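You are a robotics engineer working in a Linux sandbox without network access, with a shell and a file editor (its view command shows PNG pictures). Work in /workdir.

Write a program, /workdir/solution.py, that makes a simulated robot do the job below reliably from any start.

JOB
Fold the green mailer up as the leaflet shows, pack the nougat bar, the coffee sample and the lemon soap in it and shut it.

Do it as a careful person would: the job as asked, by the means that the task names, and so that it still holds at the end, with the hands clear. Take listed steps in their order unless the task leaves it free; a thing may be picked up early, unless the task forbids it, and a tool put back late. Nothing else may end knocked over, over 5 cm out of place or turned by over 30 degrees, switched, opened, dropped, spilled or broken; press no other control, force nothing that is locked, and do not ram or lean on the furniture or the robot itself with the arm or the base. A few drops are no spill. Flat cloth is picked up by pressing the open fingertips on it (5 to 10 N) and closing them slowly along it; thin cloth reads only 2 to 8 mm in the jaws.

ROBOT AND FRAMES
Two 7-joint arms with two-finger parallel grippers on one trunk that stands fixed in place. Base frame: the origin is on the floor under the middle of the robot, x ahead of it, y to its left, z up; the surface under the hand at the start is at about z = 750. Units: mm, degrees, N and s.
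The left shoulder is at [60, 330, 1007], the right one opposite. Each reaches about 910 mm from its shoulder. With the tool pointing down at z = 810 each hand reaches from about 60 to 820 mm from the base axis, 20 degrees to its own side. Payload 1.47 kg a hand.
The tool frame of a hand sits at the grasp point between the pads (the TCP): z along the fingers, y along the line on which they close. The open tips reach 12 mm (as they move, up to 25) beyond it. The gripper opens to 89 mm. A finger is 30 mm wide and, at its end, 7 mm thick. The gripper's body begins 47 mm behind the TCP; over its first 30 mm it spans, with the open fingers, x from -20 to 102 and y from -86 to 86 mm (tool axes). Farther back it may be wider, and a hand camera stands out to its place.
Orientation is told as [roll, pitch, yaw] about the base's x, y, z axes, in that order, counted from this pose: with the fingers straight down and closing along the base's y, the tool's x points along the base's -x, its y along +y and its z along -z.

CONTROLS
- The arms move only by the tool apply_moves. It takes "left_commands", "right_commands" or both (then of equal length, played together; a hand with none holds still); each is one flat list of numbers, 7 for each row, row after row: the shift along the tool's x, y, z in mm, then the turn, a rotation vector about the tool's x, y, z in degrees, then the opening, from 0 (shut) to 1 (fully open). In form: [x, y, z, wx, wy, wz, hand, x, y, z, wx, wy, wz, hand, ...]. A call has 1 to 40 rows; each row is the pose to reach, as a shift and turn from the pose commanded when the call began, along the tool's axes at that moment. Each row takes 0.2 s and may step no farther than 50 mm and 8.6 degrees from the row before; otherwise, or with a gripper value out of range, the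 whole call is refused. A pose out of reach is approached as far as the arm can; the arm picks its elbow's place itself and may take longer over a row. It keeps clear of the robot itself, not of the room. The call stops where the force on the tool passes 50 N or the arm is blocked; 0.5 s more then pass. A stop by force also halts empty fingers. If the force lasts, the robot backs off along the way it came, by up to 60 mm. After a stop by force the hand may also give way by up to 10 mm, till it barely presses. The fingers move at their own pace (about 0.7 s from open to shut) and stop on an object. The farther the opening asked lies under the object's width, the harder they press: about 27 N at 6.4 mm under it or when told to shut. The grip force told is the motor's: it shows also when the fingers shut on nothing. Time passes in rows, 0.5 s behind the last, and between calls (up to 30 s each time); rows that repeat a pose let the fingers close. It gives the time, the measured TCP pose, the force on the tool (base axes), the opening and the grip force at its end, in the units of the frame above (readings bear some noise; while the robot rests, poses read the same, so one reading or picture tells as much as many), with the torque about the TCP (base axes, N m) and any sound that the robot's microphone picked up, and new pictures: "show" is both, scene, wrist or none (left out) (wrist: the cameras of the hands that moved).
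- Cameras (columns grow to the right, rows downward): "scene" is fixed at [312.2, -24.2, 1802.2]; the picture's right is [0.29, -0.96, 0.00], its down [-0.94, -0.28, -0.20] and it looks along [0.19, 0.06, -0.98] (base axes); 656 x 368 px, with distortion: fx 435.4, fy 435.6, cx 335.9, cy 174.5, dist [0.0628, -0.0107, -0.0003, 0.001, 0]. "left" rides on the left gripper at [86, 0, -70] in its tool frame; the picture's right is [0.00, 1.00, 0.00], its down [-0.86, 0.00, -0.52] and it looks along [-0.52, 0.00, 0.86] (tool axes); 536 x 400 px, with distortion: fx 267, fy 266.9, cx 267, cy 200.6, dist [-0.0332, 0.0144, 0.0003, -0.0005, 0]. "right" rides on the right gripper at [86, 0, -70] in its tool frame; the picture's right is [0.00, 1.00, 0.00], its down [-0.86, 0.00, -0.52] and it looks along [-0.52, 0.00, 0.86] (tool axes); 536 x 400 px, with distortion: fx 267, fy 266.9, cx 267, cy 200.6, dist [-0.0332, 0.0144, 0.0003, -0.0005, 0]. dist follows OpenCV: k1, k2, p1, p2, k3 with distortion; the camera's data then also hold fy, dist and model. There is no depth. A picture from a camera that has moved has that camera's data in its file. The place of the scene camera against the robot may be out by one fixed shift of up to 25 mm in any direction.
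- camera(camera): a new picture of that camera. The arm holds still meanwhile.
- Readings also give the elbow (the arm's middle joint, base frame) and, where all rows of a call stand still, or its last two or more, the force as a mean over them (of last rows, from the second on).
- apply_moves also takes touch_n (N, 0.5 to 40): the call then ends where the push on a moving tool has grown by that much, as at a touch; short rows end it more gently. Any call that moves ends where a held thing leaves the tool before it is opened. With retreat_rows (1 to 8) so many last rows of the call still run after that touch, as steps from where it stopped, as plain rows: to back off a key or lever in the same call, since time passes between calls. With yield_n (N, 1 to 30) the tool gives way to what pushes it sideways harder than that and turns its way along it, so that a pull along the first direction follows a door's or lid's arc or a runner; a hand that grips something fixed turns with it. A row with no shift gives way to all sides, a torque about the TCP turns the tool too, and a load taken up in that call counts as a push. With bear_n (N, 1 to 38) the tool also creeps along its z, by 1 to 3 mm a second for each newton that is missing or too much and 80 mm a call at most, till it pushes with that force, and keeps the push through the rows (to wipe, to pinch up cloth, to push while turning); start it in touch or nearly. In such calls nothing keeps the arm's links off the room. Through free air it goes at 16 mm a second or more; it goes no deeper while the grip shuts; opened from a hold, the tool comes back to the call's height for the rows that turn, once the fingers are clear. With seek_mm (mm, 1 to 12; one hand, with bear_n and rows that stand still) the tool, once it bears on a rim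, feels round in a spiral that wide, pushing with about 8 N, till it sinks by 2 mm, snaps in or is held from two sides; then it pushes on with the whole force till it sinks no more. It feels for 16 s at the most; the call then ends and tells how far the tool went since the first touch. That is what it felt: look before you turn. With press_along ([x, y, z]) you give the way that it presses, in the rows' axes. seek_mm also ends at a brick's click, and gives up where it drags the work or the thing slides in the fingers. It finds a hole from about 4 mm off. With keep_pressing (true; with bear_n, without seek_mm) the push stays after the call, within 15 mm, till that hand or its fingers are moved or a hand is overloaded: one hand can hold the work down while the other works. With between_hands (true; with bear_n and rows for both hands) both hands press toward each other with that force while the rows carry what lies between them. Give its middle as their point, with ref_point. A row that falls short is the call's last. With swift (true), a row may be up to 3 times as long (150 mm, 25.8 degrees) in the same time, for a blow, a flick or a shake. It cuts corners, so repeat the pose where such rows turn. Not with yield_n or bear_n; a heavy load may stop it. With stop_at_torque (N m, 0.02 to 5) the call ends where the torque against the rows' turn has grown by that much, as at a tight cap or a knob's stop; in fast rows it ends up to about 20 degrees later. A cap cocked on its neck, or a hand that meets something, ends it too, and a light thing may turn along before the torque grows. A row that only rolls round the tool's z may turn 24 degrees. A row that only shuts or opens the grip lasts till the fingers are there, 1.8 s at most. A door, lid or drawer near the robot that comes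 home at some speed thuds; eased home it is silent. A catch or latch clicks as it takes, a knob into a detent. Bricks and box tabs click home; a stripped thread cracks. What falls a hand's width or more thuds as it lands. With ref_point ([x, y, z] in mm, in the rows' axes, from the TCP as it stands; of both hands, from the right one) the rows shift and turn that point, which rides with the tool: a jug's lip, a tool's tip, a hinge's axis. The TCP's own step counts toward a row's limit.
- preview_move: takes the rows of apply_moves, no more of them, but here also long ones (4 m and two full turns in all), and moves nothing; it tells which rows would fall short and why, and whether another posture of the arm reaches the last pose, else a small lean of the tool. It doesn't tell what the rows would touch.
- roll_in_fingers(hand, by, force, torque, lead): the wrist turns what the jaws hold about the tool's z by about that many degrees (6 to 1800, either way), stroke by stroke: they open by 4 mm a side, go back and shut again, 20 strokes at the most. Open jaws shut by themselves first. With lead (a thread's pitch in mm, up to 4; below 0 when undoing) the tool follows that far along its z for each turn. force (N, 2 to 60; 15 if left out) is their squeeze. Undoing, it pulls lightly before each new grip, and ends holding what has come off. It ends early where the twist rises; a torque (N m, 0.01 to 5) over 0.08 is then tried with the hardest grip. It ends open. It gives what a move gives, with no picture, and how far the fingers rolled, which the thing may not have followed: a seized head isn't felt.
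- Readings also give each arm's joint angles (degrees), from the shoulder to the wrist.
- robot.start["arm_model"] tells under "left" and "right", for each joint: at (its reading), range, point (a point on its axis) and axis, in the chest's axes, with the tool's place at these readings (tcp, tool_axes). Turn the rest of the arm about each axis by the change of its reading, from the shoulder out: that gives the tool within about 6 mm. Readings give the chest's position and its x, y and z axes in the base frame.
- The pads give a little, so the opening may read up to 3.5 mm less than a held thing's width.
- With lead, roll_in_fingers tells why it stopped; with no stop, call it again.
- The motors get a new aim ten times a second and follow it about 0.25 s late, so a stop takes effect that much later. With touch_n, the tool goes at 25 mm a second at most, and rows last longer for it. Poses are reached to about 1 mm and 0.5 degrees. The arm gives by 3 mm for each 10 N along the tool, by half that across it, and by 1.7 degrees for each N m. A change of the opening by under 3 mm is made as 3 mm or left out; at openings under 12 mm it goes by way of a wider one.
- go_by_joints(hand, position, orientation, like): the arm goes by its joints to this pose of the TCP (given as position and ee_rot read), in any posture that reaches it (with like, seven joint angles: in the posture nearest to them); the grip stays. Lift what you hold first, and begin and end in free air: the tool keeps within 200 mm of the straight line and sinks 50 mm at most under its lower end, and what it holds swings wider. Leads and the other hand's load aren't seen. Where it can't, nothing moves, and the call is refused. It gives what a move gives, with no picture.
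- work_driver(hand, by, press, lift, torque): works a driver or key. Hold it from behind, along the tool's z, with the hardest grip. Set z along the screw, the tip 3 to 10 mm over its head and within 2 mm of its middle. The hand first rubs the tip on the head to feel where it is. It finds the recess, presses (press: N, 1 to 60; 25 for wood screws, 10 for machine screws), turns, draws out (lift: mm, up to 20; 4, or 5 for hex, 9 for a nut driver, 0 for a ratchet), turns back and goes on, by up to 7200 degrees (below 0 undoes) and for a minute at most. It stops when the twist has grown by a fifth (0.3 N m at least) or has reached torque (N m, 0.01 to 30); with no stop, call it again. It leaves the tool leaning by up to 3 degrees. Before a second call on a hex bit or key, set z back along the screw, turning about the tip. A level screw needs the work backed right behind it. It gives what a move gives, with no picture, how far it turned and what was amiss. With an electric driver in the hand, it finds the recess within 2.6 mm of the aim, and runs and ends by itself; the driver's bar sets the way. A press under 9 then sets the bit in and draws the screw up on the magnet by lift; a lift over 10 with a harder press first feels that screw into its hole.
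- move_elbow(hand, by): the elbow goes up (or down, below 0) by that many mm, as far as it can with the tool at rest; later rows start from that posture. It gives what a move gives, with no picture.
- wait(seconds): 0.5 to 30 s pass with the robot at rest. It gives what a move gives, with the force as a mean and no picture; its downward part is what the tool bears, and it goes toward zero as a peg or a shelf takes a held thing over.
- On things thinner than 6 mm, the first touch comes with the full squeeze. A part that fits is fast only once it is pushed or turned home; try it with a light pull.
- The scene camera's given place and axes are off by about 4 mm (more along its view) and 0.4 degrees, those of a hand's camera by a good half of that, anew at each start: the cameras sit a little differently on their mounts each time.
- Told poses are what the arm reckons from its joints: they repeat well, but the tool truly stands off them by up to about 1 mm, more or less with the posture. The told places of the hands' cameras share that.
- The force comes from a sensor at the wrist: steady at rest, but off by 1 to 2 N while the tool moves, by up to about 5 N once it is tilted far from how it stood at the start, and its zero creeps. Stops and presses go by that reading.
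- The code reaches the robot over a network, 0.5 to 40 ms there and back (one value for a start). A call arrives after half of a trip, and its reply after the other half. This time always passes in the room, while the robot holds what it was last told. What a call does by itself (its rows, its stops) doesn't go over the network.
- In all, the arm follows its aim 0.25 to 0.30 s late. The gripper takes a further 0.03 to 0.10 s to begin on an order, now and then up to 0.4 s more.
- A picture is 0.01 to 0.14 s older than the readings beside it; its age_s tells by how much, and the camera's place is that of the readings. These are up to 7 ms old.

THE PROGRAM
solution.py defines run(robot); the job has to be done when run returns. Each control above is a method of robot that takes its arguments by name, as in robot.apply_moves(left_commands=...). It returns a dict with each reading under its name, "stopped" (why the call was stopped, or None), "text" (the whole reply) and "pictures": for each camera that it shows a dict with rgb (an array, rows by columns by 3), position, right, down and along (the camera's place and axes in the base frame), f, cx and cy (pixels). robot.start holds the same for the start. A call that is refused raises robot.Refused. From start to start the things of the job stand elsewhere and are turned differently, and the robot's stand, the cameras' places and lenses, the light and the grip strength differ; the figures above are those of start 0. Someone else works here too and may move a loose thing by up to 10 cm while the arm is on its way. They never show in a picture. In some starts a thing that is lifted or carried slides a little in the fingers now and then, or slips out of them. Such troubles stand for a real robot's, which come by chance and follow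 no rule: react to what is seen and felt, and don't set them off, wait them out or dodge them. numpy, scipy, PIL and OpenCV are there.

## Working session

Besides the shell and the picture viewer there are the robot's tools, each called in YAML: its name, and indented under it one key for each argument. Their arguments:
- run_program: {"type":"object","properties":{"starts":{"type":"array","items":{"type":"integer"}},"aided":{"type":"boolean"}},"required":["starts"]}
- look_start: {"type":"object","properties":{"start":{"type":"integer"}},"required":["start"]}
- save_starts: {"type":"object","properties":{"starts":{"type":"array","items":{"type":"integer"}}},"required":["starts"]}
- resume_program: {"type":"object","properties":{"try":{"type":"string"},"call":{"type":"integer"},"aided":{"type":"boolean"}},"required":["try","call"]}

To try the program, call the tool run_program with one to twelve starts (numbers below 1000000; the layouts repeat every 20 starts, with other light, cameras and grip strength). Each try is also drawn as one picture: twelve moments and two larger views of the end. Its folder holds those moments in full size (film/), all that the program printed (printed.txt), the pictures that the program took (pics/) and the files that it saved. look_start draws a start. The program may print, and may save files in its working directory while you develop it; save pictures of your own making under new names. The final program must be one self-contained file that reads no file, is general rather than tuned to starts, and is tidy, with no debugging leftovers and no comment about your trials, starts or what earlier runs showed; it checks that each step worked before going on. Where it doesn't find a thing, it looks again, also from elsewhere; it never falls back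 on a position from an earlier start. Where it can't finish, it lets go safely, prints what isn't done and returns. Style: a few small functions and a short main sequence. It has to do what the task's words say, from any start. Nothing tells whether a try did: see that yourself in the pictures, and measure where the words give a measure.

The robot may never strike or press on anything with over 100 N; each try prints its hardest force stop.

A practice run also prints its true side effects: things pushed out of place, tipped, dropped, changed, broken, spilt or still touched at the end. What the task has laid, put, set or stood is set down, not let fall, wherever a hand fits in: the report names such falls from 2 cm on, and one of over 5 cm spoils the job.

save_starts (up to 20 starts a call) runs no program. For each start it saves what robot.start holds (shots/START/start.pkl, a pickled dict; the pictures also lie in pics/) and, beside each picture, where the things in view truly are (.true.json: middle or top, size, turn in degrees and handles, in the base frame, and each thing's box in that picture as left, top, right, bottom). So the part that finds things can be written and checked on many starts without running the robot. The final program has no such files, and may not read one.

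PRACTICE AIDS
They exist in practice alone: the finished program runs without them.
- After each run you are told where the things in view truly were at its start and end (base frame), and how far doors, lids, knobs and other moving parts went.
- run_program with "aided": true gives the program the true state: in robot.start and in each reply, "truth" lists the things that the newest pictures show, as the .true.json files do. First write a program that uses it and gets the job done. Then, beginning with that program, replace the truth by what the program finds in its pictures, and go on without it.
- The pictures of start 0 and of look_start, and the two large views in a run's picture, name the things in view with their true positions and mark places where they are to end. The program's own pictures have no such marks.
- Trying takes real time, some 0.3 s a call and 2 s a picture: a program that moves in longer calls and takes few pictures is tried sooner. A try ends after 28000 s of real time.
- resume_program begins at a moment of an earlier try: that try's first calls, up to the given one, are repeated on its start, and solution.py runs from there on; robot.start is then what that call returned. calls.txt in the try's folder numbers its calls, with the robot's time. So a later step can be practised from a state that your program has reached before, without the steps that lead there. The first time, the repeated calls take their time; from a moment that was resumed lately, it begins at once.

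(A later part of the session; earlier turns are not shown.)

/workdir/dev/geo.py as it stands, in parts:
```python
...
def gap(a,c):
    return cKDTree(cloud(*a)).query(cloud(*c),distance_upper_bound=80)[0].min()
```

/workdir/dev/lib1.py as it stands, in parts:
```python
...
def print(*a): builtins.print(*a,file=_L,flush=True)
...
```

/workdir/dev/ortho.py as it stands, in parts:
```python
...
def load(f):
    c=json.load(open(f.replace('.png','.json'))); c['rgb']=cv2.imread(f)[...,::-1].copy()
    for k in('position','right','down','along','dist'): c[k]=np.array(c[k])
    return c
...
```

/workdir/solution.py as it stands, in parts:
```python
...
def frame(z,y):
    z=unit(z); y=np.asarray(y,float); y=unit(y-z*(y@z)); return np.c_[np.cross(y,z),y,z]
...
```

View /workdir/start0/pics/000_scene.png

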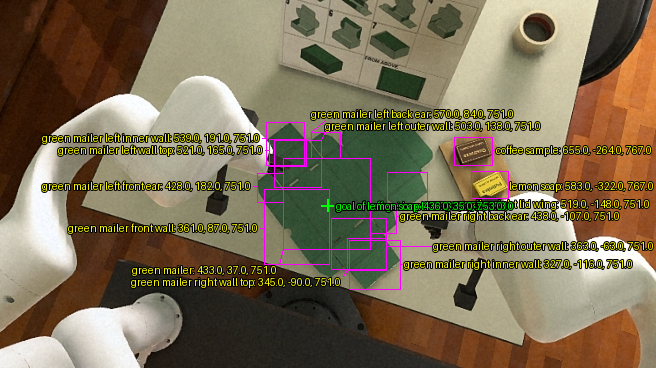

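```bash
cd /workdir && ls v | head -80; ls runs/014_start19 runs/014_start19/pics; python3 -c "
import json
t=json.load(open('shots/19/pics/000_scene.true.json'))
for x in (t if isinstance(t,list) else t.get('things',t)): print(x)
"; cat dev/ik.py dev/ortho.py; nproc; free -g
```

```text
a.png
b.png
s0.png
sc0.png
sc12.png
sc18.png
sc6.png
runs/014_start19:
calls.txt
film
film.png
log.txt
pics
printed.txt
solution.py

runs/014_start19/pics:
000_left.json
000_left.png
000_right.json
000_right.png
000_scene.json
000_scene.png
023_left.json
023_left.png
024_right.json
024_right.png
061_right.json
061_right.png
{'name': 'green mailer', 'centre': [435.0, 9.0, 751.0], 'size': [186.0, 118.0, 3.0], 'yaw': -84.0, 'tilt': 0, 'foot_top_z': [750.0, 753.0], 'box': [321, 143, 367, 215]}
{'name': 'nougat bar', 'centre': [524.0, 352.0, 767.0], 'size': [105.0, 32.0, 18.0], 'yaw': 99.0, 'tilt': 0, 'foot_top_z': [758.0, 776.0], 'box': [211, 228, 245, 267]}
{'name': 'green mailer inside', 'top': [439.0, 10.0, 753.0], 'size': [142.0, 91.0], 'yaw': -84.0}
{'name': 'coffee sample', 'centre': [514.0, -423.0, 767.0], 'size': [75.0, 48.0, 18.0], 'yaw': 5.0, 'tilt': 0, 'foot_top_z': [758.0, 776.0], 'box': [390, 49, 413, 74]}
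{'name': 'lemon soap', 'centre': [499.0, -332.0, 767.0], 'size': [68.0, 44.0, 18.0], 'yaw': 14.0, 'tilt': 0, 'foot_top_z': [758.0, 776.0], 'box': [376, 73, 402, 96]}
{'name': 'green mailer left outer wall', 'centre': [421.0, 131.0, 751.0], 'moves': 'turns', 'axis': [0.99, 0.11, 0.0], 'pivot': [425.0, 102.0, 751.0], 'now': -0.0, 'shut_open': [90.0, 0.0], 'box': [297, 207, 333, 232]}
{'name': 'green mailer left back ear', 'centre': [508.0, 134.0, 751.0], 'handles': [[502.0, 155.0, 751.0]], 'moves': 'turns', 'axis': [0.99, 0.11, 0.0], 'pivot': [513.0, 108.0, 751.0], 'now': 0.0, 'shut_open': [90.0, 0.0]}
{'name': 'green mailer left wall top', 'centre': [418.0, 163.0, 751.0], 'moves': 'turns', 'axis': [0.99, 0.11, 0.0], 'pivot': [418.0, 160.0, 751.0], 'now': 0.0, 'shut_open': [90.0, 0.0], 'box': [295, 216, 320, 233]}
{'name': 'green mailer left inner wall', 'centre': [414.0, 195.0, 751.0], 'handles': [[412.0, 216.0, 751.0]], 'moves': 'turns', 'axis': [0.99, 0.11, 0.0], 'pivot': [417.0, 167.0, 751.0], 'now': 0.0, 'shut_open': [90.0, 0.0], 'box': [277, 216, 319, 247]}
{'name': 'green mailer back wall', 'centre': [522.0, 19.0, 751.0], 'moves': 'turns', 'axis': [0.11, -0.99, 0.0], 'pivot': [493.0, 16.0, 751.0], 'now': -0.0, 'shut_open': [90.0, 0.0], 'box': [314, 134, 334, 158]}
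{'name': 'green mailer left front ear', 'centre': [336.0, 115.0, 751.0], 'handles': [[338.0, 137.0, 751.0]], 'moves': 'turns', 'axis': [0.99, 0.11, 0.0], 'pivot': [337.0, 89.0, 751.0], 'now': -0.0, 'shut_open': [90.0, 0.0], 'box': [324, 215, 349, 238]}
{'name': 'green mailer front wall', 'centre': [348.0, 0.0, 751.0], 'moves': 'turns', 'axis': [-0.11, 0.99, 0.0], 'pivot': [376.0, 3.0, 751.0], 'now': 0.0, 'shut_open': [90.0, 0.0], 'box': [333, 165, 384, 226]}
{'name': 'green mailer left lid wing', 'centre': [598.0, 131.0, 751.0], 'handles': [[608.0, 152.0, 751.0]], 'moves': 'turns', 'axis': [0.99, 0.11, 0.0], 'pivot': [598.0, 110.0, 751.0], 'now': 0.0, 'shut_open': [90.0, 0.0], 'box': [252, 159, 273, 179]}
{'name': 'green mailer lid', 'centre': [608.0, 28.0, 751.0], 'moves': 'turns', 'axis': [0.11, -0.99, 0.0], 'pivot': [551.0, 22.0, 751.0], 'now': -0.0, 'shut_open': [90.0, 0.0], 'box': [255, 117, 318, 170]}
{'name': 'green mailer right inner wall', 'centre': [455.0, -176.0, 751.0], 'handles': [[457.0, -197.0, 751.0]], 'moves': 'turns', 'axis': [-0.99, -0.11, 0.0], 'pivot': [452.0, -148.0, 751.0], 'now': 0.0, 'shut_open': [90.0, 0.0], 'box': [348, 114, 387, 147]}
{'name': 'green mailer right outer wall', 'centre': [448.0, -112.0, 751.0], 'moves': 'turns', 'axis': [-0.99, -0.11, 0.0], 'pivot': [445.0, -83.0, 751.0], 'now': -0.0, 'shut_open': [90.0, 0.0], 'box': [336, 128, 379, 165]}
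import pickle,numpy as np
from scipy.spatial.transform import Rotation as Rot
from scipy.optimize import least_squares
AM=pickle.load(open('/workdir/shots/0/start.pkl','rb'))['arm_model']
def rodr(a,t):
    K=np.array([[0,-a[2],a[1]],[a[2],0,-a[0]],[-a[1],a[0],0]]); return np.eye(3)+np.sin(t)*K+(1-np.cos(t))*K@K
def fk(h,q):
    m=AM[h]; R=np.eye(3); t=np.zeros(3); pts=[]; ax=[]
    for a,p,q0,qi in zip(m['axis'],m['point'],m['at'],q):
        a=np.array(a)/np.linalg.norm(a); p=np.array(p); pts.append(R@p+t); ax.append(R@a)
        Q=rodr(a,np.radians(qi-q0)); t=t+R@(p-Q@p); R=R@Q
    z=np.array([0,0,1007.])
    return R@m['tcp']+t+z,R@np.array(m['tool_axes']).T,np.array(pts)+z,np.array(ax)
def ik(h,p,R,q0,pref=None,n=60):
    q=np.array(q0,float); lo,hi=np.array(AM[h]['range']).T
    for i in range(n):
        P,Q,pts,ax=fk(h,q)
        e=np.r_[(p-P)/300,Rot.from_matrix(R@Q.T).as_rotvec()]
        if np.linalg.norm(e)<1e-4: break
        J=np.vstack([np.cross(ax,P-pts).T/300,ax.T]); w=np.ones(7)
        for _ in range(3):
            Jw=J*w; d=w*(Jw.T@np.linalg.solve(Jw@Jw.T+1e-4*np.eye(6),e*min(1,.3/np.linalg.norm(e))))
            bad=((q+np.degrees(d)<lo)|(q+np.degrees(d)>hi))&(w>0)
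            if not bad.any(): break
            w[bad]=0
        q=np.clip(q+np.degrees(d),lo,hi)
    return q,np.linalg.norm(e)*300,pts
def follow(h,p,R,q):
    P,Q,_,_=fk(h,q); rv=Rot.from_matrix(R@Q.T).as_rotvec(); n=int(max(np.linalg.norm(p-P)/40,np.linalg.norm(rv)/.15))+1
    for k in range(1,n+1): q,e,pts=ik(h,P+(p-P)*k/n,Rot.from_rotvec(rv*k/n).as_matrix()@Q,q)
    return q,e,pts
import json,cv2,numpy as np
def load(f):
    c=json.load(open(f.replace('.png','.json'))); c['rgb']=cv2.imread(f)[...,::-1].copy()
    for k in('position','right','down','along','dist'): c[k]=np.array(c[k])
    return c
def project(c,P):
    d=P-c['position']; z=d@c['along']; x=d@c['right']/z; y=d@c['down']/z
    k1,k2,p1,p2,k3=c['dist']; r=x*x+y*y; s=1+k1*r+k2*r*r+k3*r**3
    return np.stack([c['cx']+c['f']*(x*s+2*p1*x*y+p2*(r+2*x*x)),c['cy']+c['fy']*(y*s+p1*(r+2*y*y)+2*p2*x*y)],-1)
2
               total        used        free      shared  buff/cache   available
Mem:               3           0           3           0           0           3
Swap:              0           0           0
```

```bash
cd /workdir && ls pics runs/002_start17/pics runs/003_start1/pics runs/004_start1/pics; cat runs/014_start19/log.txt | cut -c1-200 | tail -50; python3 -c "import mujoco" ; pip list 2>/dev/null | head -50
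```

```text
pics:

runs/002_start17/pics:
000_left.json
000_left.png
000_right.json
000_right.png
000_scene.json
000_scene.png

runs/003_start1/pics:
000_left.json
000_left.png
000_right.json
000_right.png
000_scene.json
000_scene.png
002_left.json
002_left.png
002_scene.json
002_scene.png
003_left.json
003_left.png
003_scene.json
003_scene.png
004_left.json
004_left.png
004_scene.json
004_scene.png
005_left.json
005_left.png
005_scene.json
005_scene.png
011_right.json
011_right.png
011_scene.json
011_scene.png
013_right.json
013_right.png
015_right.json
015_right.png

runs/004_start1/pics:
000_left.json
000_left.png
000_right.json
000_right.png
000_scene.json
000_scene.png
001_scene.json
001_scene.png
022_scene.json
022_scene.png
027_scene.json
027_scene.png
028_scene.json
028_scene.png
029_scene.json
029_scene.png
030_scene.json
030_scene.png
031_scene.json
031_scene.png
032_scene.json
032_scene.png
033_right.json
033_right.png
033_scene.json
033_scene.png
036_scene.json
036_scene.png
037_scene.json
037_scene.png
038_scene.json
038_scene.png
039_scene.json
039_scene.png
040_scene.json
040_scene.png
041_scene.json
041_scene.png
042_scene.json
042_scene.png
043_scene.json
043_scene.png
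044_scene.json
044_scene.png
045_scene.json
045_scene.png
046_scene.json
046_scene.png
right_elbow: [12.1, -380.0, 1297.2]
left joints allow a turn about the tool's z of: [290.0, -140.0]
right joints allow a turn about the tool's z of: [80.0, -340.0]
chest position: [0.2, -0.1, 1007.1]
chest axes: [[1.0, 0.0, 0.0], [0.0, 1.0, 0.0], [0.0, 0.0, 1.0]]
0.9999999999999999 -0.9999999999999999
 t=11.9 |l [-39.9  -0.6   9.9] F[0.2 0.1 0.3] |r [218.5  -9.9   6. ] F[ 0.   0.1 -0.1] gap 99  (array([-0.,  0.,  1.]), 0, 0) 
 t=11.9 |l [-39.9  -0.6   9.9] F[0.2 0.1 0.3] |r [223.9  40.6   6. ] F[ 0.   0.1 -0.1] gap 99  (array([-0.,  0.,  1.]), 0, 0) 
STOP stopped in row 6 (right hand): the force on the tool changed by as much as was a
STOP stopped in row 6 (left hand): the force on the tool changed by as much as was as
 t=17.3 |l [-39.9   0.9   2.1] F[-6.4 -3.2 21.1] |r [218.6 -10.4  -0.2] F[ 0.   0.3 -0.1] gap 99  (array([-0.,  0.,  1.]), 0, 0) 
STOP stopped in row 7 (right hand): the force on the tool changed by as much as was a
touch t=19.3 |l [-39.8   0.9   2.1] F[-6.4 -3.3 21.4] |r [214.  -10.6   0.4] F[1.  0.4 0.2] gap 99  (array([-0.,  0.,  1.]), 0, 0) 
bear t=20.5 |l [-39.8   0.9   2.1] F[-6.2 -3.3 21.4] |r [214.  -10.5   0.2] F[ 2.9 -0.   1.6] gap 99  (array([-0.,  0.,  1.]), 0, 0) 
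lift t=21.6 |l [-39.8   0.9   2.3] F[-6.  -3.1 19.8] |r [213.7 -10.5   5.5] F[4.2 0.8 0.1] gap 99 riw=1 row=2 rwt=1 (array([-0.,  0.,  1.]), 0, 0) 
lift t=22.8 |l [-39.8   0.9   2.2] F[-5.9 -3.  19.8] |r [213.2 -10.5  11.6] F[ 2.8  0.3 -0.1] gap 99 riw=2 row=3 rwt=2 (array([-0.,  0.,  1.]), 0, 0) 
lift t=23.9 |l [-39.8   1.    2.2] F[-5.8 -2.9 19.8] |r [212.5 -10.4  17.4] F[ 2.6  0.1 -0.1] gap 99 riw=3 row=5 rwt=3 (array([-0.,  0.,  1.]), 0, 0) 
lift t=25.1 |l [-39.8   1.    2.2] F[-5.8 -2.9 19.8] |r [211.4 -10.3  23.5] F[ 3.2  0.4 -0.1] gap 99 riw=4 row=7 rwt=5 (array([-0.,  0.,  1.]), 0, 0) 
lift t=26.3 |l [-39.7   1.    2.2] F[-5.8 -3.  19.8] |r [209.9 -10.4  29.7] F[ 2.5  0.1 -0.4] gap 99 riw=5 row=8 rwt=6 (array([-0.,  0.,  1.]), 0, 0) 
roll t=28.4 |l [-39.7   1.    2.2] F[-5.7 -2.9 19.9] |r [209.2 -10.4  29.9] F[4.6 0.  0.5] gap 99 riw=7 row=7 rwt=7 (array([-0.,  0.,  1.]), 0, 0) 
     t=28.4 |l [-39.7   1.    2.2] F[-5.7 -2.9 19.9] |r [214.5  38.6  17.7] F[4.6 0.  0.5] gap 99 riw=7 row=7 rwt=7 (array([-0.,  0.,  1.]), 0, 0) 
lean t=31.6 |l [-39.7   1.    2.3] F[-5.9 -2.9 19.9] |r [207.5 -10.1  31.5] F[ 5.2 -1.   1.1] gap 99 riw=11 row=4 rwt=11 (array([-0.,  0.,  1.]), 0, 0) 
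     t=31.6 |l [-39.7   1.    2.3] F[-5.9 -2.9 19.9] |r [207.   38.9  18.2] F[ 5.2 -1.   1.1] gap 99 riw=11 row=4 rwt=11 (array([-0.,  0.,  1.]), 0, 0) 
yaw t=33.1 |l [-39.7   1.    2.3] F[-5.7 -3.  19.9] |r [211.9  -8.8  31.7] F[5.6 0.1 0.9] gap 99 riw=11 row=6 rwt=11 (array([-0.,  0.,  1.]), 0, 0) 
     t=33.1 |l [-39.7   1.    2.3] F[-5.7 -3.  19.9] |r [203.2  39.5  18.4] F[5.6 0.1 0.9] gap 99 riw=11 row=6 rwt=11 (array([-0.,  0.,  1.]), 0, 0) 
yaw t=34.7 |l [-39.7   1.    2.2] F[-5.8 -2.9 20. ] |r [202.6  39.4  18. ] F[3.7 1.3 0.5] gap 99 riw=8 row=8 rwt=9 (array([-0.,  0.,  1.]), 0, 0) 
lift t=36.1 |l [-39.6   1.    2.2] F[-5.5 -2.9 19.8] |r [201.5  38.2  24.6] F[ 0.8  0.7 -1. ] gap 99 riw=8 row=12 rwt=8 (array([-0.,  0.,  1.]), 0, 0) 
lift t=37.4 |l [-39.6   1.    2.2] F[-5.6 -2.8 19.8] |r [199.6  38.3  33.2] F[ 1.9  0.7 -0.6] gap 99 riw=8 row=15 rwt=9 (array([-0.,  0.,  1.]), 0, 0) 
lift t=38.8 |l [-39.5   1.    2.2] F[-5.2 -2.7 19.6] |r [197.8  38.3  40.7] F[ 0.2  1.3 -0.9] gap 99 riw=8 row=18 rwt=9 (array([-0.,  0.,  1.]), 0, 0) 
lift t=40.1 |l [-39.5   1.    2.2] F[-5.4 -2.8 19.8] |r [196.2  38.2  49.3] F[ 0.8  0.5 -1.1] gap 99 riw=8 row=22 rwt=8 (array([-0.,  0.,  1.]), 0, 0) 
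push t=42.9 |l [-39.4   1.    2.2] F[-5.2 -2.9 19.5] |r [186.2   0.4  45.4] F[2.2 1.1 0.5] gap 99 riw=10 row=23 rwt=11 (array([-0.,  0.,  1.]), 0, 0) 
   off t=44.4 |l [-39.4   1.2   2.4] F[-5.  -2.7 19.5] |r [193.4   0.5  10.7] F[ 6.6 -0.7  2.5] gap 99 riw=13 row=9 rwt=13 (array([-0.,  0.,  1.]), 0, 0) 
push t=47.8 |l [-39.4   1.2   2.4] F[-5.  -2.8 19.4] |r [164.9  -0.3  39.6] F[ 0.9  0.9 -0.8] gap 99 riw=10 row=31 rwt=15 (array([-0.,  0.,  1.]), 0, 0) 
   off t=49.4 |l [-39.3   1.2   2.4] F[-4.9 -2.8 19.5] |r [190.4   0.4  10. ] F[-0.   0.5  0.6] gap 99 riw=4 row=18 rwt=9 (array([-0.,  0.,  1.]), 0, 0) 
push t=53.7 |l [-39.1   1.2   2.4] F[-4.6 -2.8 19. ] |r [144.8   0.1  40.1] F[1.6 0.2 0.1] gap 99 riw=9 row=41 rwt=15 (array([-0.,  0.,  1.]), 0, 0) 
   off t=55.7 |l [-39.1   1.2   2.4] F[-4.5 -2.7 19.3] |r [189.8   0.1   9.6] F[-0.4 -0.3  0.5] gap 99 riw=3 row=20 rwt=7 (array([-0.,  0.,  1.]), 0, 0) 
push t=60.8 |l [-39.    1.2   2.3] F[-4.5 -2.6 18.7] |r [130.9  -0.   40.9] F[ 4.  -2.   2.8] gap 99 riw=5 row=52 rwt=12 (array([-1.,  1.,  1.]), 0, 0) 
   off t=63.2 |l [-38.8   1.3   2.3] F[-4.  -2.7 18.9] |r [190.2  -0.4  10.1] F[-0.3  0.1 -0.1] gap 99 riw=2 row=22 rwt=7 (array([-1.,  1.,  1.]), 0, 0) 
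push t=69.1 |l [-38.9   1.4   2.2] F[-4.6 -2.8 20.3] |r [119.    1.4  48. ] F[10.7 -6.8 17.5] gap 99 riw=-2 row=64 rwt=7 (array([-1.,  1.,  1.]), 0, 0) 
   off t=71.9 |l [-38.9   1.6   2.1] F[-4.4 -3.  20.5] |r [190.   -0.1   9.9] F[-0.1  0.4 -0.3] gap 99 riw=3 row=28 rwt=8 (array([-1.,  1.,  1.]), 0, 0) 
push t=78.7 |l [-39.3   1.7   2.1] F[-4.9 -2.4 19.7] |r [107.2   1.8  52.1] F[ 8.5 -8.7 23.7] gap 99 riw=-8 row=75 (array([-1.,  1.,  1.]), 1, 0) 
   off t=81.6 |l [-39.1   1.9   1.9] F[-5.  -2.5 20. ] |r [189.9  -0.2   9.8] F[-0.2  0.3  0.5] gap 99 riw=-6 row=39 rwt=-4 (array([-1.,  1.,  1.]), 0, 0) 
push t=89.0 |l [-39.    1.9   2. ] F[-4.6 -2.6 19.9] |r [95.   0.2 41.2] F[ 1.5 -1.2  2.9] gap 99 riw=-51 row=111 rwt=-20 (array([-1.,  1.,  1.]), 0, 0) 
   off t=92.1 |l [-39.    1.9   1.9] F[-4.9 -2.5 20.2] |r [190.    0.6   9.9] F[-0.3  0.2  0. ] gap 99 riw=-24 row=54 rwt=-7 (array([-1.,  1.,  1.]), 0, 0) 
push t=100.1 |l [-38.9   1.9   2. ] F[-4.5 -2.4 19.9] |r [84.4  0.1 41.1] F[ 1.1 -0.9  2.9] gap 70 riw=-57 row=119 rwt=-18 (array([-1.,  2.,  1.]), 0, 0) 
   off t=103.4 |l [-38.8   1.9   1.9] F[-4.4 -2.3 19.9] |r [190.4  -0.2  10. ] F[-0.3  0.2 -0.1] gap 99 riw=-30 row=60 rwt=-7 (array([-1.,  2.,  1.]), 0, 0) 
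push t=112.0 |l [-38.7   2.    2. ] F[-3.9 -2.  19.4] |r [75.4 -0.1 40.4] F[ 0.8 -1.4  2.8] gap 61 riw=-50 row=118 rwt=-14 (array([-1.,  2.,  1.]), 0, 0) 
   off t=115.5 |l [-38.6   2.    1.9] F[-4.  -2.1 19.5] |r [189.7   0.2  10.3] F[-0.1  0.4 -0.1] gap 99 riw=-31 row=63 rwt=-8 (array([-1.,  2.,  1.]), 0, 0) 
wait t=126.0 |l [-38.5   1.9   2. ] F[-3.8 -1.8 19.3] |r [203.8   0.1   4.9] F[-0.6  0.3 -0.2] gap 99 riw=-31 row=63 rwt=-8 (array([-1.,  2.,  1.]), 0, 0) 
wait t=156.6 |l [-38.   2.   2.] F[-3.  -1.7 18.9] |r [203.8   0.1   4.9] F[-0.6  0.4 -0.4] gap 99 riw=-30 row=63 rwt=-8 (array([0., 2., 1.]), 0, 0) 
```

View /workdir/runs/014_start19/film.png

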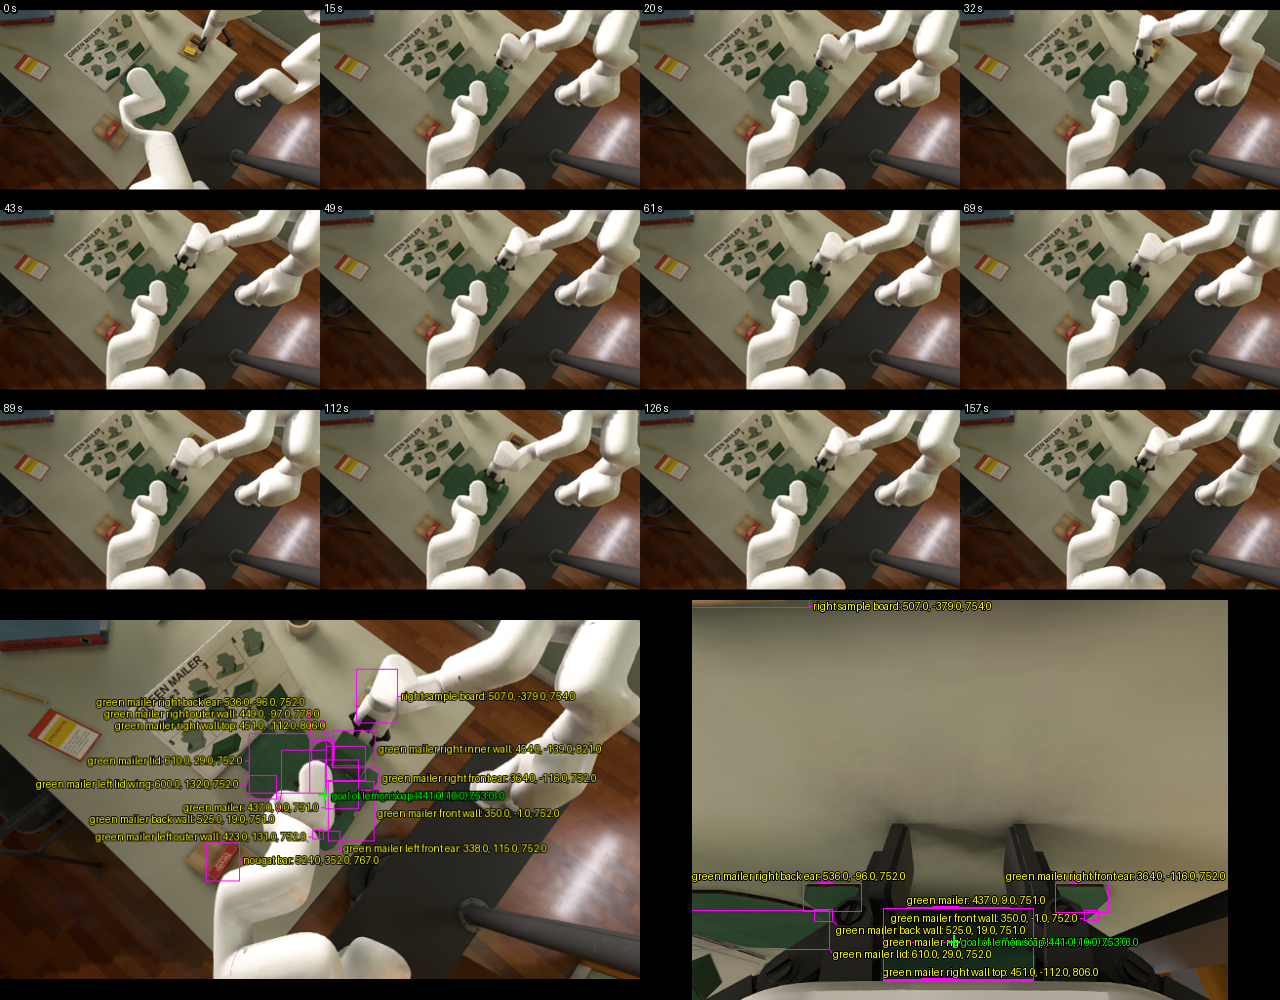

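```bash
cd /workdir && python3 -c "
import cv2,numpy as np
fs=['runs/003_start1/pics/%s.png'%n for n in ['002_left','003_left','004_left','005_left','011_right','013_right']]
im=[cv2.imread(f) for f in fs]
cv2.imwrite('v/a.png',np.vstack([np.hstack(im[:3]),np.hstack(im[3:])]))
"
```

```text
(no output)
```

View /workdir/v/a.png

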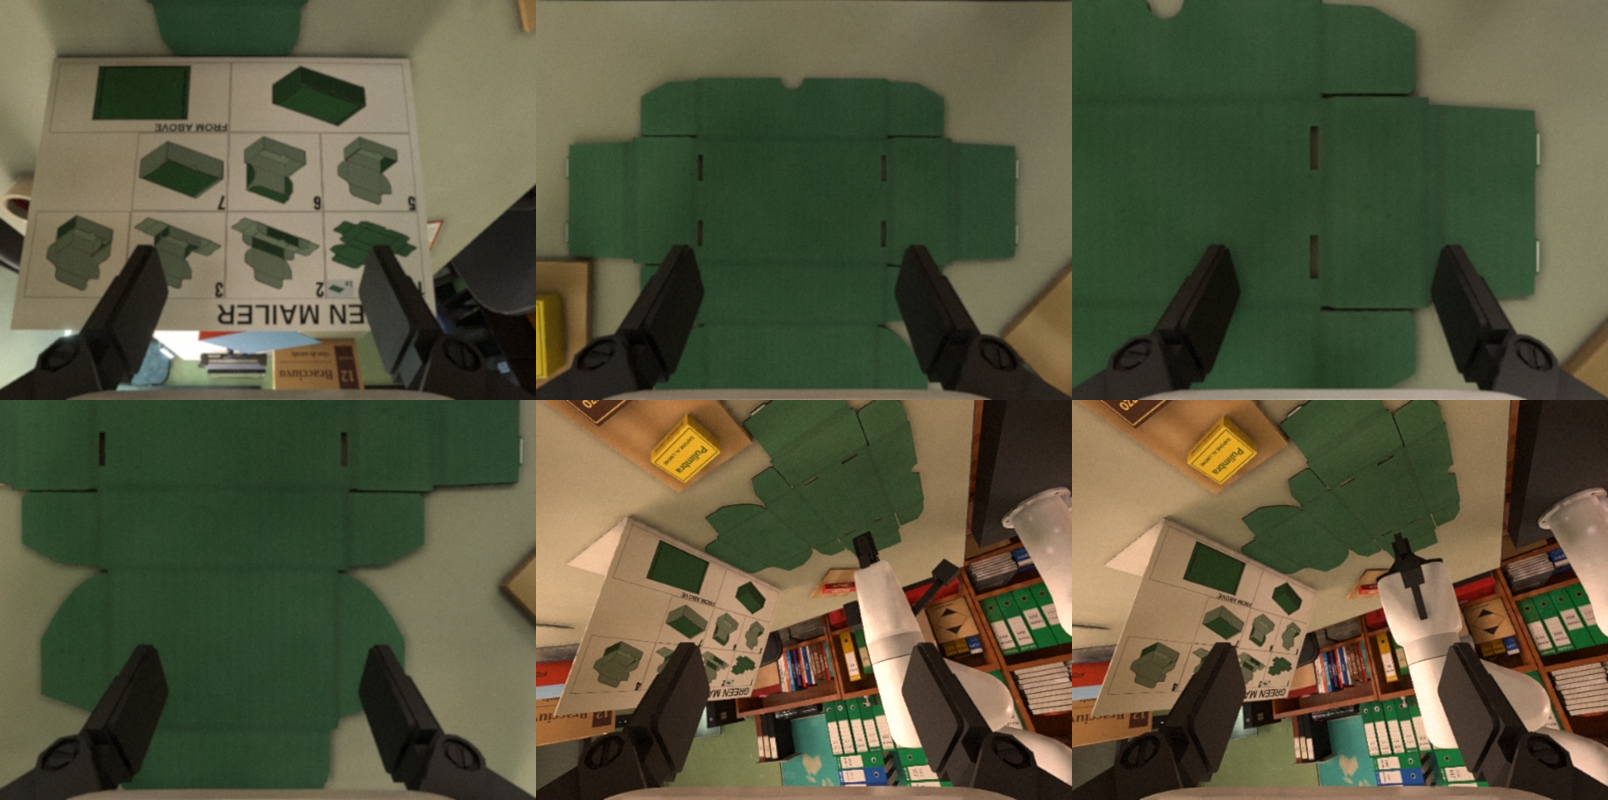

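```bash
cd /workdir && python3 -c "
import cv2,numpy as np
im=cv2.imread('runs/003_start1/pics/002_left.png')[::-1,::-1][70:350,80:536]
cv2.imwrite('v/a.png',cv2.resize(im,None,fx=3,fy=3,interpolation=cv2.INTER_CUBIC))
"
```

```text
(no output)
```

View /workdir/v/a.png

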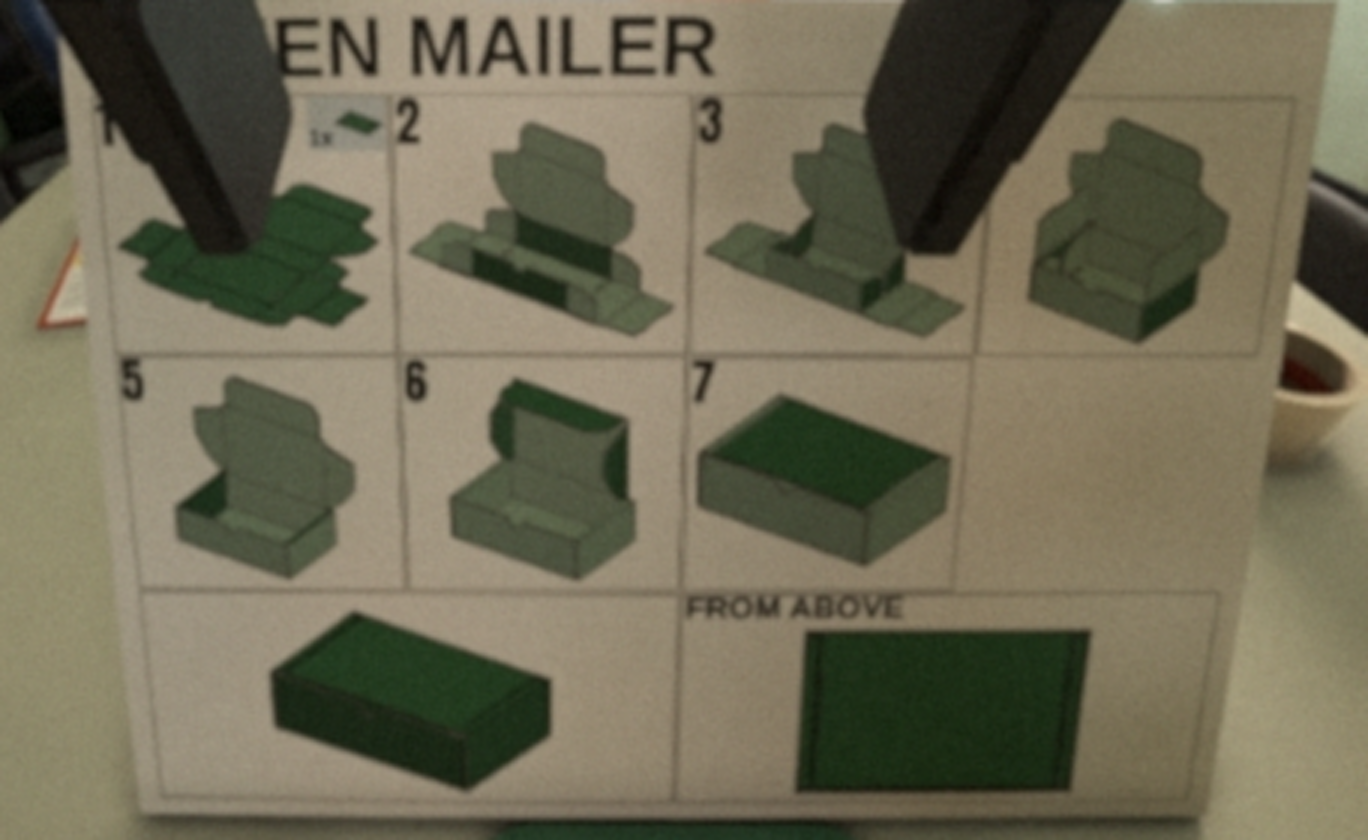

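```bash
cd /workdir && cat > dev/core.py <<'EOF'
import cv2
import numpy as np
from scipy.spatial.transform import Rotation as Rot

UP = np.array([0., 0., 1.])
DOWN_AXES = np.diag([-1., 1., -1.])
FULL = 88.8


class Failed(Exception):
    """A step that could not be done."""


def turn(*rotvec):
    return Rot.from_rotvec(rotvec, degrees=True).as_matrix()


def tip_length(grip):
    """How far the fingertips reach beyond the TCP."""
    return np.interp(grip * FULL, [0, 8, 18, 31, 44, 58, 71.3, 80, 89],
                     [24.5, 25, 25.2, 24.8, 23.8, 21.6, 18.4, 15.7, 12])


class Hand:
    """One arm, steered in the mailer's frame (u to the hand's own side, v toward the lid, z above the table).

    A pose is a place for a point of the fingertips, the heading of the camera side (0 outward, 90 toward
    the lid), the lean of the tool's top toward u and v, and the grip.
    """

    def __init__(self, rig, name):
        self.rig, self.name, self.side = rig, name, 1 if name == 'right' else -1
        self.mirror = np.diag([self.side, 1., 1.])
        self.flip = np.diag([1., self.side, 1.])
        self.grip = min(1., self.read('opening') / FULL)
        self.rows, self.unsure = [], False
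        self.aim = self.pose()

    def read(self, what):
        return np.array(self.rig.last[f'{self.name}_{what}'], float)

    def pose(self):
        return self.read('position'), Rot.from_euler('xyz', self.read('ee_rot'), degrees=True).as_matrix() @ DOWN_AXES

    def force(self):
        return self.mirror @ self.rig.axes.T @ self.read('ft_force')

    def state(self, p, R, grip, point):
        A = self.mirror @ self.rig.axes.T @ R @ self.flip
        at = self.mirror @ self.rig.axes.T @ (p - self.rig.origin) + A @ [*point, tip_length(grip)]
        top = -A[:, 2]
        lean = top[:2] * np.degrees(np.arccos(min(1, top[2]))) / max(np.hypot(*top[:2]), 1e-9)
        x = turn(lean[1], -lean[0], 0) @ A[:, 0]
        cut = -88 - self.side * np.degrees(np.arctan2(-self.rig.axes[0, 1], self.rig.axes[1, 1]) + np.pi / 2) + self.rig.cut
        return np.r_[at, (np.degrees(np.arctan2(x[1], x[0])) - cut) % 360 + cut, lean]

    def tip(self, point=(0, 0)):
        return self.state(*self.pose(), self.read('opening') / FULL, point)[:3]

    def placed(self, q, grip, point):
        A = turn(-q[5], q[4], 0) @ turn(0, 0, q[3]) @ np.diag([1., -1., -1.])
        p = q[:3] - A @ [*point, tip_length(grip)]
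        return self.rig.origin + self.rig.axes @ self.mirror @ p, self.rig.axes @ self.mirror @ A @ self.flip

    def to(self, at=None, by=(0, 0, 0), cam=None, lean=None, grip=None, point=(0, 0), step=35, swing=7.5, rows=1):
        """Queues a straight move; what is left out stays as it is."""
        p, R, grip0 = self.rows[-1] if self.rows else (*self.aim, self.grip)
        grip = grip0 if grip is None else grip
        a = self.state(p, R, grip0, point)
        b = a.copy()
        for i, x in enumerate([*(at or [None] * 3), cam, *(lean or [None] * 2)]):
            b[i] = a[i] if x is None else x
        b[:3] += by
        angle = np.linalg.norm(b[3:] - a[3:])
        n = int(np.ceil(max(rows, np.linalg.norm(b[:3] - a[:3]) / step, angle / swing) - 1e-6))
        for k in np.arange(1, n + 1) / n:
            between = grip0 + k * (grip - grip0)
            self.rows.append((*self.placed(a + k * (b - a), between, point), between))
        return self

    def go(self, press=None, **options):
        if press is not None:
            options['press_along'] = (self.aim[1].T @ self.rig.axes @ self.mirror @ press / np.linalg.norm(press)).tolist()
        return self.rig.play(**options)

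    def commands(self, rows):
        p0, R0 = self.aim
        return [float(x) for p, R, grip in rows
                for x in (*R0.T @ (p - p0), *Rot.from_matrix(R0.T @ R).as_rotvec(degrees=True), np.clip(grip, 0, 1))]


class Rig:
    """Both hands and the mailer's frame."""

    def __init__(self, robot):
        self.robot, self.last = robot, robot.start
        self.origin, self.axes, self.cut = np.array([450., 0., 750.]), turn(0, 0, -90), 20
        self.left, self.right = Hand(self, 'left'), Hand(self, 'right')
        self.hands = self.left, self.right

    def play(self, **options):
        """Runs the queued rows of both hands; tells whether the move was stopped."""
        todo = {h: h.rows for h in self.hands if h.rows}
        n = max(map(len, todo.values()))
        for h in todo:
            todo[h], h.rows = h.rows + h.rows[-1:] * (n - len(h.rows)), []
        for i in range(0, n, 40):
            rows = {h: todo[h][i:i + 40] for h in todo}
            self.last = self.robot.apply_moves(**{h.name + '_commands': h.commands(rows[h]) for h in rows}, **options)
            short = 'out of reach' in self.last['text']
            for h in rows:
                *h.aim, h.grip = rows[h][-1]
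                loaded = np.linalg.norm(h.force()) > 3
                if self.last['stopped'] or short or 'bear_n' in options or (h.unsure and not loaded):
                    h.aim, h.unsure = h.pose(), loaded
            if self.last['stopped'] or short:
                return self.last['stopped'] or 'out of reach'
EOF
python3 - <<'EOF'
import re
s=open('/workdir/dev/core.py').read()
# cut of the heading: fixed in the base frame
s=s.replace("""        cut = -88 - self.side * np.degrees(np.arctan2(-self.rig.axes[0, 1], self.rig.axes[1, 1]) + np.pi / 2) + self.rig.cut
""","""        cut = -70 - self.side * self.rig.heading()
""").replace("self.origin, self.axes, self.cut = np.array([450., 0., 750.]), turn(0, 0, -90), 20","self.origin, self.axes = np.array([450., 0., 750.]), turn(0, 0, -90)").replace("""    def play(self""","""    def heading(self):
        return np.degrees(np.arctan2(self.axes[1, 1], self.axes[0, 1]))

    def play(self""")
open('/workdir/dev/core.py','w').write(s)
EOF
cat > dev/dbg.py <<'EOF'

# ---- dev only
import builtins
np.set_printoptions(suppress=True,linewidth=200)
_L=open('log.txt','w')
def print(*a): builtins.print(*a,file=_L,flush=True)
_T={}
def truth(g):
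    for t in g.last.get('truth',[]): _T[t['name']]=t
    return {t['name'] for t in g.last.get('truth',[])}
def true_frame(g):
    truth(g); m=_T['green mailer']; g.origin=np.array([*m['centre'][:2],750.]); g.axes=turn(0,0,m['yaw'])
def ang(n): return _T['green mailer '+n]['now']
def f3(a,d=0): return ' '.join(f'{x:.{d}f}' for x in a)
def log(g,tag='',hands='lr',point=(0,0)):
    r=g.last; o=f'{tag:8s}{r["clock"]:.0f}s'; seen=truth(g)
    for h in g.hands:
        if h.name[0] in hands: o+=f' |{h.name[0]} {f3(h.tip(point),1)} F {f3(h.force(),1)}'
    d=gap(*[(*h.pose(),h.read('opening')/FULL) for h in g.hands])
    if d<25: o+=f' GAP{d:.0f}'
    o+=' | '+' '.join(''.join(w[0] for w in k[13:].split())+f'={t["now"]:.0f}'+('' if k in seen else '?') for k,t in sorted(_T.items()) if 'now' in t and abs(t['now'])>1.5)
    m=_T.get('green mailer')
    if m:
        c=g.axes.T@(np.array(m['centre'])-g.origin); y=(m['yaw']+90-g.heading()+180)%360-180
        if np.hypot(*c[:2])>1.5 or abs(y)>.9 or m['tilt']>.9 or c[2]>2.5: o+=f' BOX {f3(c)} y{y:.0f} t{m["tilt"]:.0f}'
    if r.get('stopped'): o+=' STOP:'+r['stopped'][11:60].replace('the force on the tool changed by as much as was asked','touch')
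    print(o,' '.join(l for l in r['text'].split('\n') if 'reach' in l or 'sound' in l or 'clear' in l or 'heard' in l)[:200])
def snap(g,c='scene'):
    r=g.robot.camera(camera=c)
    if 'truth' in r: g.last['truth']=r['truth']; truth(g)
    return r
def wait(g,s): g.last=g.robot.wait(seconds=s)
EOF
cat > dev/B <<'EOF'
#!/bin/bash
cd /workdir; cat dev/core.py dev/geo.py dev/dbg.py $(for f in "$@"; do echo dev/$f.py; done) > solution.py; python3 -m py_compile solution.py
EOF
chmod +x dev/B; cat dev/L
cat > dev/prim.py <<'EOF'

def unwind(g):
    """Turns both cameras from the robot's side to the far side."""
    g.origin, g.axes = np.array([450., 0., 750.]), turn(0, 0, -90)
    for h in g.hands:
        p, R = h.aim
        h.rows = [(p, turn(0, 0, -h.side * a) @ R, h.grip) for a in np.linspace(8, 48, 6)]
        h.to((230, -30, 280), cam=90, lean=(0, 0))
    g.play()

def hold(h, u, v, cam=90, lean=(0,0), grip=1., force=20, point=(0,0)):
    h.to((u,v,12),cam=cam,lean=lean,grip=grip,point=point).go()
    h.to(by=(0,0,-16),step=2).go(touch_n=2)
    h.to(rows=6).go(press=-UP,bear_n=force,keep_pressing=True)
EOF
cat > dev/e4.py <<'EOF'
def run(robot):
    g=Rig(robot); L,R=g.hands
    unwind(g); true_frame(g); log(g,'unw')
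    op=.5; w=op*FULL/2+3.2; A=(15,w); B=(15,-w)
    L.to((0,66,120),cam=90,lean=(0,10),grip=.9,point=(15,0))
    R.to((w,-124,120),cam=84+12,grip=op,point=A).to((w,-124,6),point=A).go(); log(g,'A','r',A); log(g,'B','r',B)
    R.to(by=(0,0,-11),step=2).go(touch_n=2)
    hold(L,0,66,lean=(0,10),grip=.9,point=(15,0)); log(g,'hold')
    R.to(by=(0,14,0),step=1).go(touch_n=2); log(g,'touch','r',A)
    V=(0,1,0)
    R.to(rows=3).go(press=V,bear_n=4); log(g,'bear','r',A)
    for k in range(3): R.to(by=(0,0,9),step=2).go(press=V,bear_n=4); log(g,'lift','r',A)
    R.to(lean=(-14,0),point=A,swing=2).go(press=V,bear_n=4); log(g,'roll','r',A); log(g,'','r',B)
    R.to(lean=(-14,-25),point=A,swing=2).go(press=V,bear_n=4); log(g,'lean','r',A); log(g,'','r',B)
    R.to(cam=84,point=A,swing=2).go(press=V,bear_n=3); log(g,'yaw','r',A); log(g,'','r',B)
    R.to(cam=78,point=B,swing=2).go(press=V,bear_n=3); log(g,'yaw','r',B); snap(g,'right')
EOF
dev/B prim e4
```

```text
#!/bin/bash
d=$(ls -d /workdir/runs/*|tail -1); date; echo $d; cut -c1-${1:-250} $d/log.txt | grep -v "^\(chest\|left_\|right_\)"
```

run_program:
  starts: [19]
  aided: true

```text
start 19: the program ran to its end; ended at 32 s after 16 calls; force stops 0; side effects: sample box front is still touched; sample box back is still touched; picture: runs/015_start19/film.png
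truly, at the start (base frame, mm): green mailer middle [435.0, 9.0, 751.0], turned -84.0 degrees; nougat bar middle [524.0, 352.0, 767.0], turned 99.0 degrees; green mailer inside top [439.0, 10.0, 753.0], turned -84.0 degrees; coffee sample middle [514.0, -423.0, 767.0], turned 5.0 degrees; lemon soap middle [499.0, -332.0, 767.0], turned 14.0 degrees; green mailer left outer wall middle [421.0, 131.0, 751.0], turned to -0.0 degrees (shut 90.0, open 0.0); green mailer left back ear middle [508.0, 134.0, 751.0], turned to 0.0 degrees (shut 90.0, open 0.0); green mailer left wall top middle [418.0, 163.0, 751.0], turned to 0.0 degrees (shut 90.0, open 0.0); green mailer left inner wall middle [414.0, 195.0, 751.0], turned to 0.0 degrees (shut 90.0, open 0.0); green mailer back wall middle [522.0, 19.0, 751.0], turned to -0.0 degrees (shut 90.0, open 0.0); green mailer left front ear middle [336.0, 115.0, 751.0], turned to -0.0 degrees (shut 90.0, open 0.0); green mailer front wall middle [348.0, 0.0, 751.0], turned to 0.0 degrees (shut 90.0, open 0.0); green mailer left lid wing middle [598.0, 131.0, 751.0], turned to 0.0 degrees (shut 90.0, open 0.0); green mailer lid middle [608.0, 28.0, 751.0], turned to -0.0 degrees (shut 90.0, open 0.0); green mailer right inner wall middle [455.0, -176.0, 751.0], turned to 0.0 degrees (shut 90.0, open 0.0); green mailer right outer wall middle [448.0, -112.0, 751.0], turned to -0.0 degrees (shut 90.0, open 0.0)
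truly, at the end (base frame, mm): green mailer middle [439.0, 8.0, 760.0], turned -83.0 degrees; nougat bar middle [524.0, 352.0, 767.0], turned 99.0 degrees; green mailer inside top [443.0, 9.0, 761.0], turned -83.0 degrees; coffee sample middle [514.0, -423.0, 767.0], turned 5.0 degrees; lemon soap middle [499.0, -332.0, 767.0], turned 14.0 degrees; green mailer back wall middle [526.0, 18.0, 751.0], turned to 8.1 degrees (shut 90.0, open 0.0); green mailer front wall middle [353.0, -2.0, 773.0], turned to 2.7 degrees (shut 90.0, open 0.0); green mailer left front ear middle [340.0, 114.0, 773.0], turned to 0.0 degrees (shut 90.0, open 0.0); green mailer right back ear middle [538.0, -97.0, 752.0], turned to 0.1 degrees (shut 90.0, open 0.0); green mailer lid middle [612.0, 28.0, 752.0], turned to -0.0 degrees (shut 90.0, open 0.0); green mailer left back ear middle [511.0, 133.0, 752.0], turned to 0.1 degrees (shut 90.0, open 0.0); green mailer right outer wall middle [453.0, -113.0, 760.0], turned to 1.1 degrees (shut 90.0, open 0.0); green mailer left outer wall middle [425.0, 130.0, 760.0], turned to 1.1 degrees (shut 90.0, open 0.0); green mailer right front ear middle [367.0, -117.0, 773.0], turned to -0.0 degrees (shut 90.0, open 0.0); green mailer right lid wing middle [625.0, -74.0, 752.0], turned to 0.0 degrees (shut 90.0, open 0.0); green mailer left lid wing middle [601.0, 131.0, 752.0], turned to 0.0 degrees (shut 90.0, open 0.0)
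truly, parts that move: green mailer left outer wall turns from 90 (shut) to 0 (open) degrees: -0 at the start, -0 to 1.1 on the way, 1.1 at the end; green mailer left back ear turns from 90 (shut) to 0 (open) degrees: 0 at the start, 0 to 0.1 on the way, 0.1 at the end; green mailer left wall top turns from 90 (shut) to 0 (open) degrees: 0 at the start, 0 to 0 on the way, 0 at the end; green mailer left inner wall turns from 90 (shut) to 0 (open) degrees: 0 at the start, 0 to 0 on the way, 0 at the end; green mailer back wall turns from 90 (shut) to 0 (open) degrees: -0 at the start, -0 to 8.1 on the way, 8.1 at the end; green mailer left front ear turns from 90 (shut) to 0 (open) degrees: -0 at the start, -0 to -0 on the way, 0 at the end; green mailer front wall turns from 90 (shut) to 0 (open) degrees: 0 at the start, -0.1 to 2.7 on the way, 2.7 at the end; green mailer left lid wing turns from 90 (shut) to 0 (open) degrees: 0 at the start, 0 to 0 on the way, 0 at the end
```

```bash
cd /workdir && dev/L
```

```text
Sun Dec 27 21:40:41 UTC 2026
/workdir/runs/015_start19
unw     5s |l 222.1 7.8 279.9 F 0.2 0.1 -0.1 |r 236.4 -39.8 280.2 F 0.1 0.2 0.1 |  
A       9s |r 25.4 -124.2 5.7 F -0.1 0.2 -0.2 |  
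B       9s |r -25.1 -129.6 5.6 F -0.1 0.2 -0.2 |  
hold    15s |l -0.8 51.6 4.5 F 3.3 -5.0 19.7 |r 1.6 -141.8 -0.5 F -0.2 -0.1 0.1 |  
touch   18s |r 25.2 -117.1 -0.3 F 0.2 -0.0 -0.2 |  STOP:row 9 (right hand): the force on the tool changed 
bear    19s |r 25.8 -115.4 -0.2 F 0.8 -4.2 1.5 |  
lift    20s |r 26.3 -114.7 7.6 F 0.2 -2.3 -0.3 | bw=3 BOX 1 2 4 y0 t3 
lift    22s |r 26.3 -113.9 16.3 F 0.6 -3.7 -0.5 | bw=5 BOX 1 2 7 y1 t5 
lift    23s |r 26.3 -112.7 25.3 F 0.5 -3.8 -0.7 | bw=8 fw=2 BOX 1 3 9 y1 t8 
roll    25s |r 26.2 -112.1 26.0 F 0.9 -4.6 0.3 | bw=8 fw=2 BOX 1 3 9 y1 t8 
        25s |r -22.8 -117.1 13.6 F 0.9 -4.6 0.3 | bw=8 fw=2 BOX 1 3 9 y1 t8 
lean    28s |r 26.4 -111.5 26.1 F 0.2 -7.2 0.0 | bw=8 fw=3 BOX 1 4 9 y1 t8 
        28s |r -22.4 -113.7 12.4 F 0.2 -7.2 0.0 | bw=8 fw=3 BOX 1 4 9 y1 t8 
yaw     30s |r 25.2 -114.1 26.4 F 0.8 -6.5 -0.3 | bw=8 fw=3 BOX 1 4 10 y1 t8 
        30s |r -24.2 -107.2 16.9 F 0.8 -6.5 -0.3 | bw=8 fw=3 BOX 1 4 10 y1 t8 
yaw     32s |r -24.4 -107.3 16.8 F 0.4 -5.4 -0.4 | bw=8 fw=3 BOX 1 4 10 y1 t8 
```

```bash
cd /workdir && tail -3 runs/015_start19/calls.txt | cut -c1-150; cat > dev/e5.py <<'EOF'
def run(robot):
    g=Rig(robot); L,R=g.hands
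    g.origin=np.array([435.,9,750]); g.axes=turn(0,0,-84); R.grip=.5; L.grip=.9
    op=.5; w=op*FULL/2+3.2; A=(15,w); B=(15,-w); C=(15,0)
    log(g,'start','lr',C)
    R.to(by=(0,-1,0),point=B).to(cam=90,lean=(0,-40),point=B,swing=3).go(); log(g,'flat','r',C)
    R.to((0,-92,21),point=C,step=3).go(); log(g,'deep','r',C)
    L.to(lean=(0,-4),point=(15,0),swing=2).go(press=-UP,bear_n=25,keep_pressing=True); log(g,'rock','lr',C)
    snap(g,'right')
    for a in (30,45,60,75,90,105,120):
        t=np.radians(a); 
        R.to((0,-59-38*np.cos(t)-2*np.sin(t),1.5+38*np.sin(t)-2*np.cos(t)),lean=(0,min(-5,max(-45,a-115))),point=C,step=3).go(); log(g,f'push{a}','lr',C)
        R.to((0,-125,21),lean=(0,-45),point=C,step=6).go(); log(g,f'  off','r',C)
    snap(g,'right')
EOF
dev/B prim e5
```

```text
14 30.2 s apply_moves
15 31.5 s apply_moves
16 31.5 s camera
```

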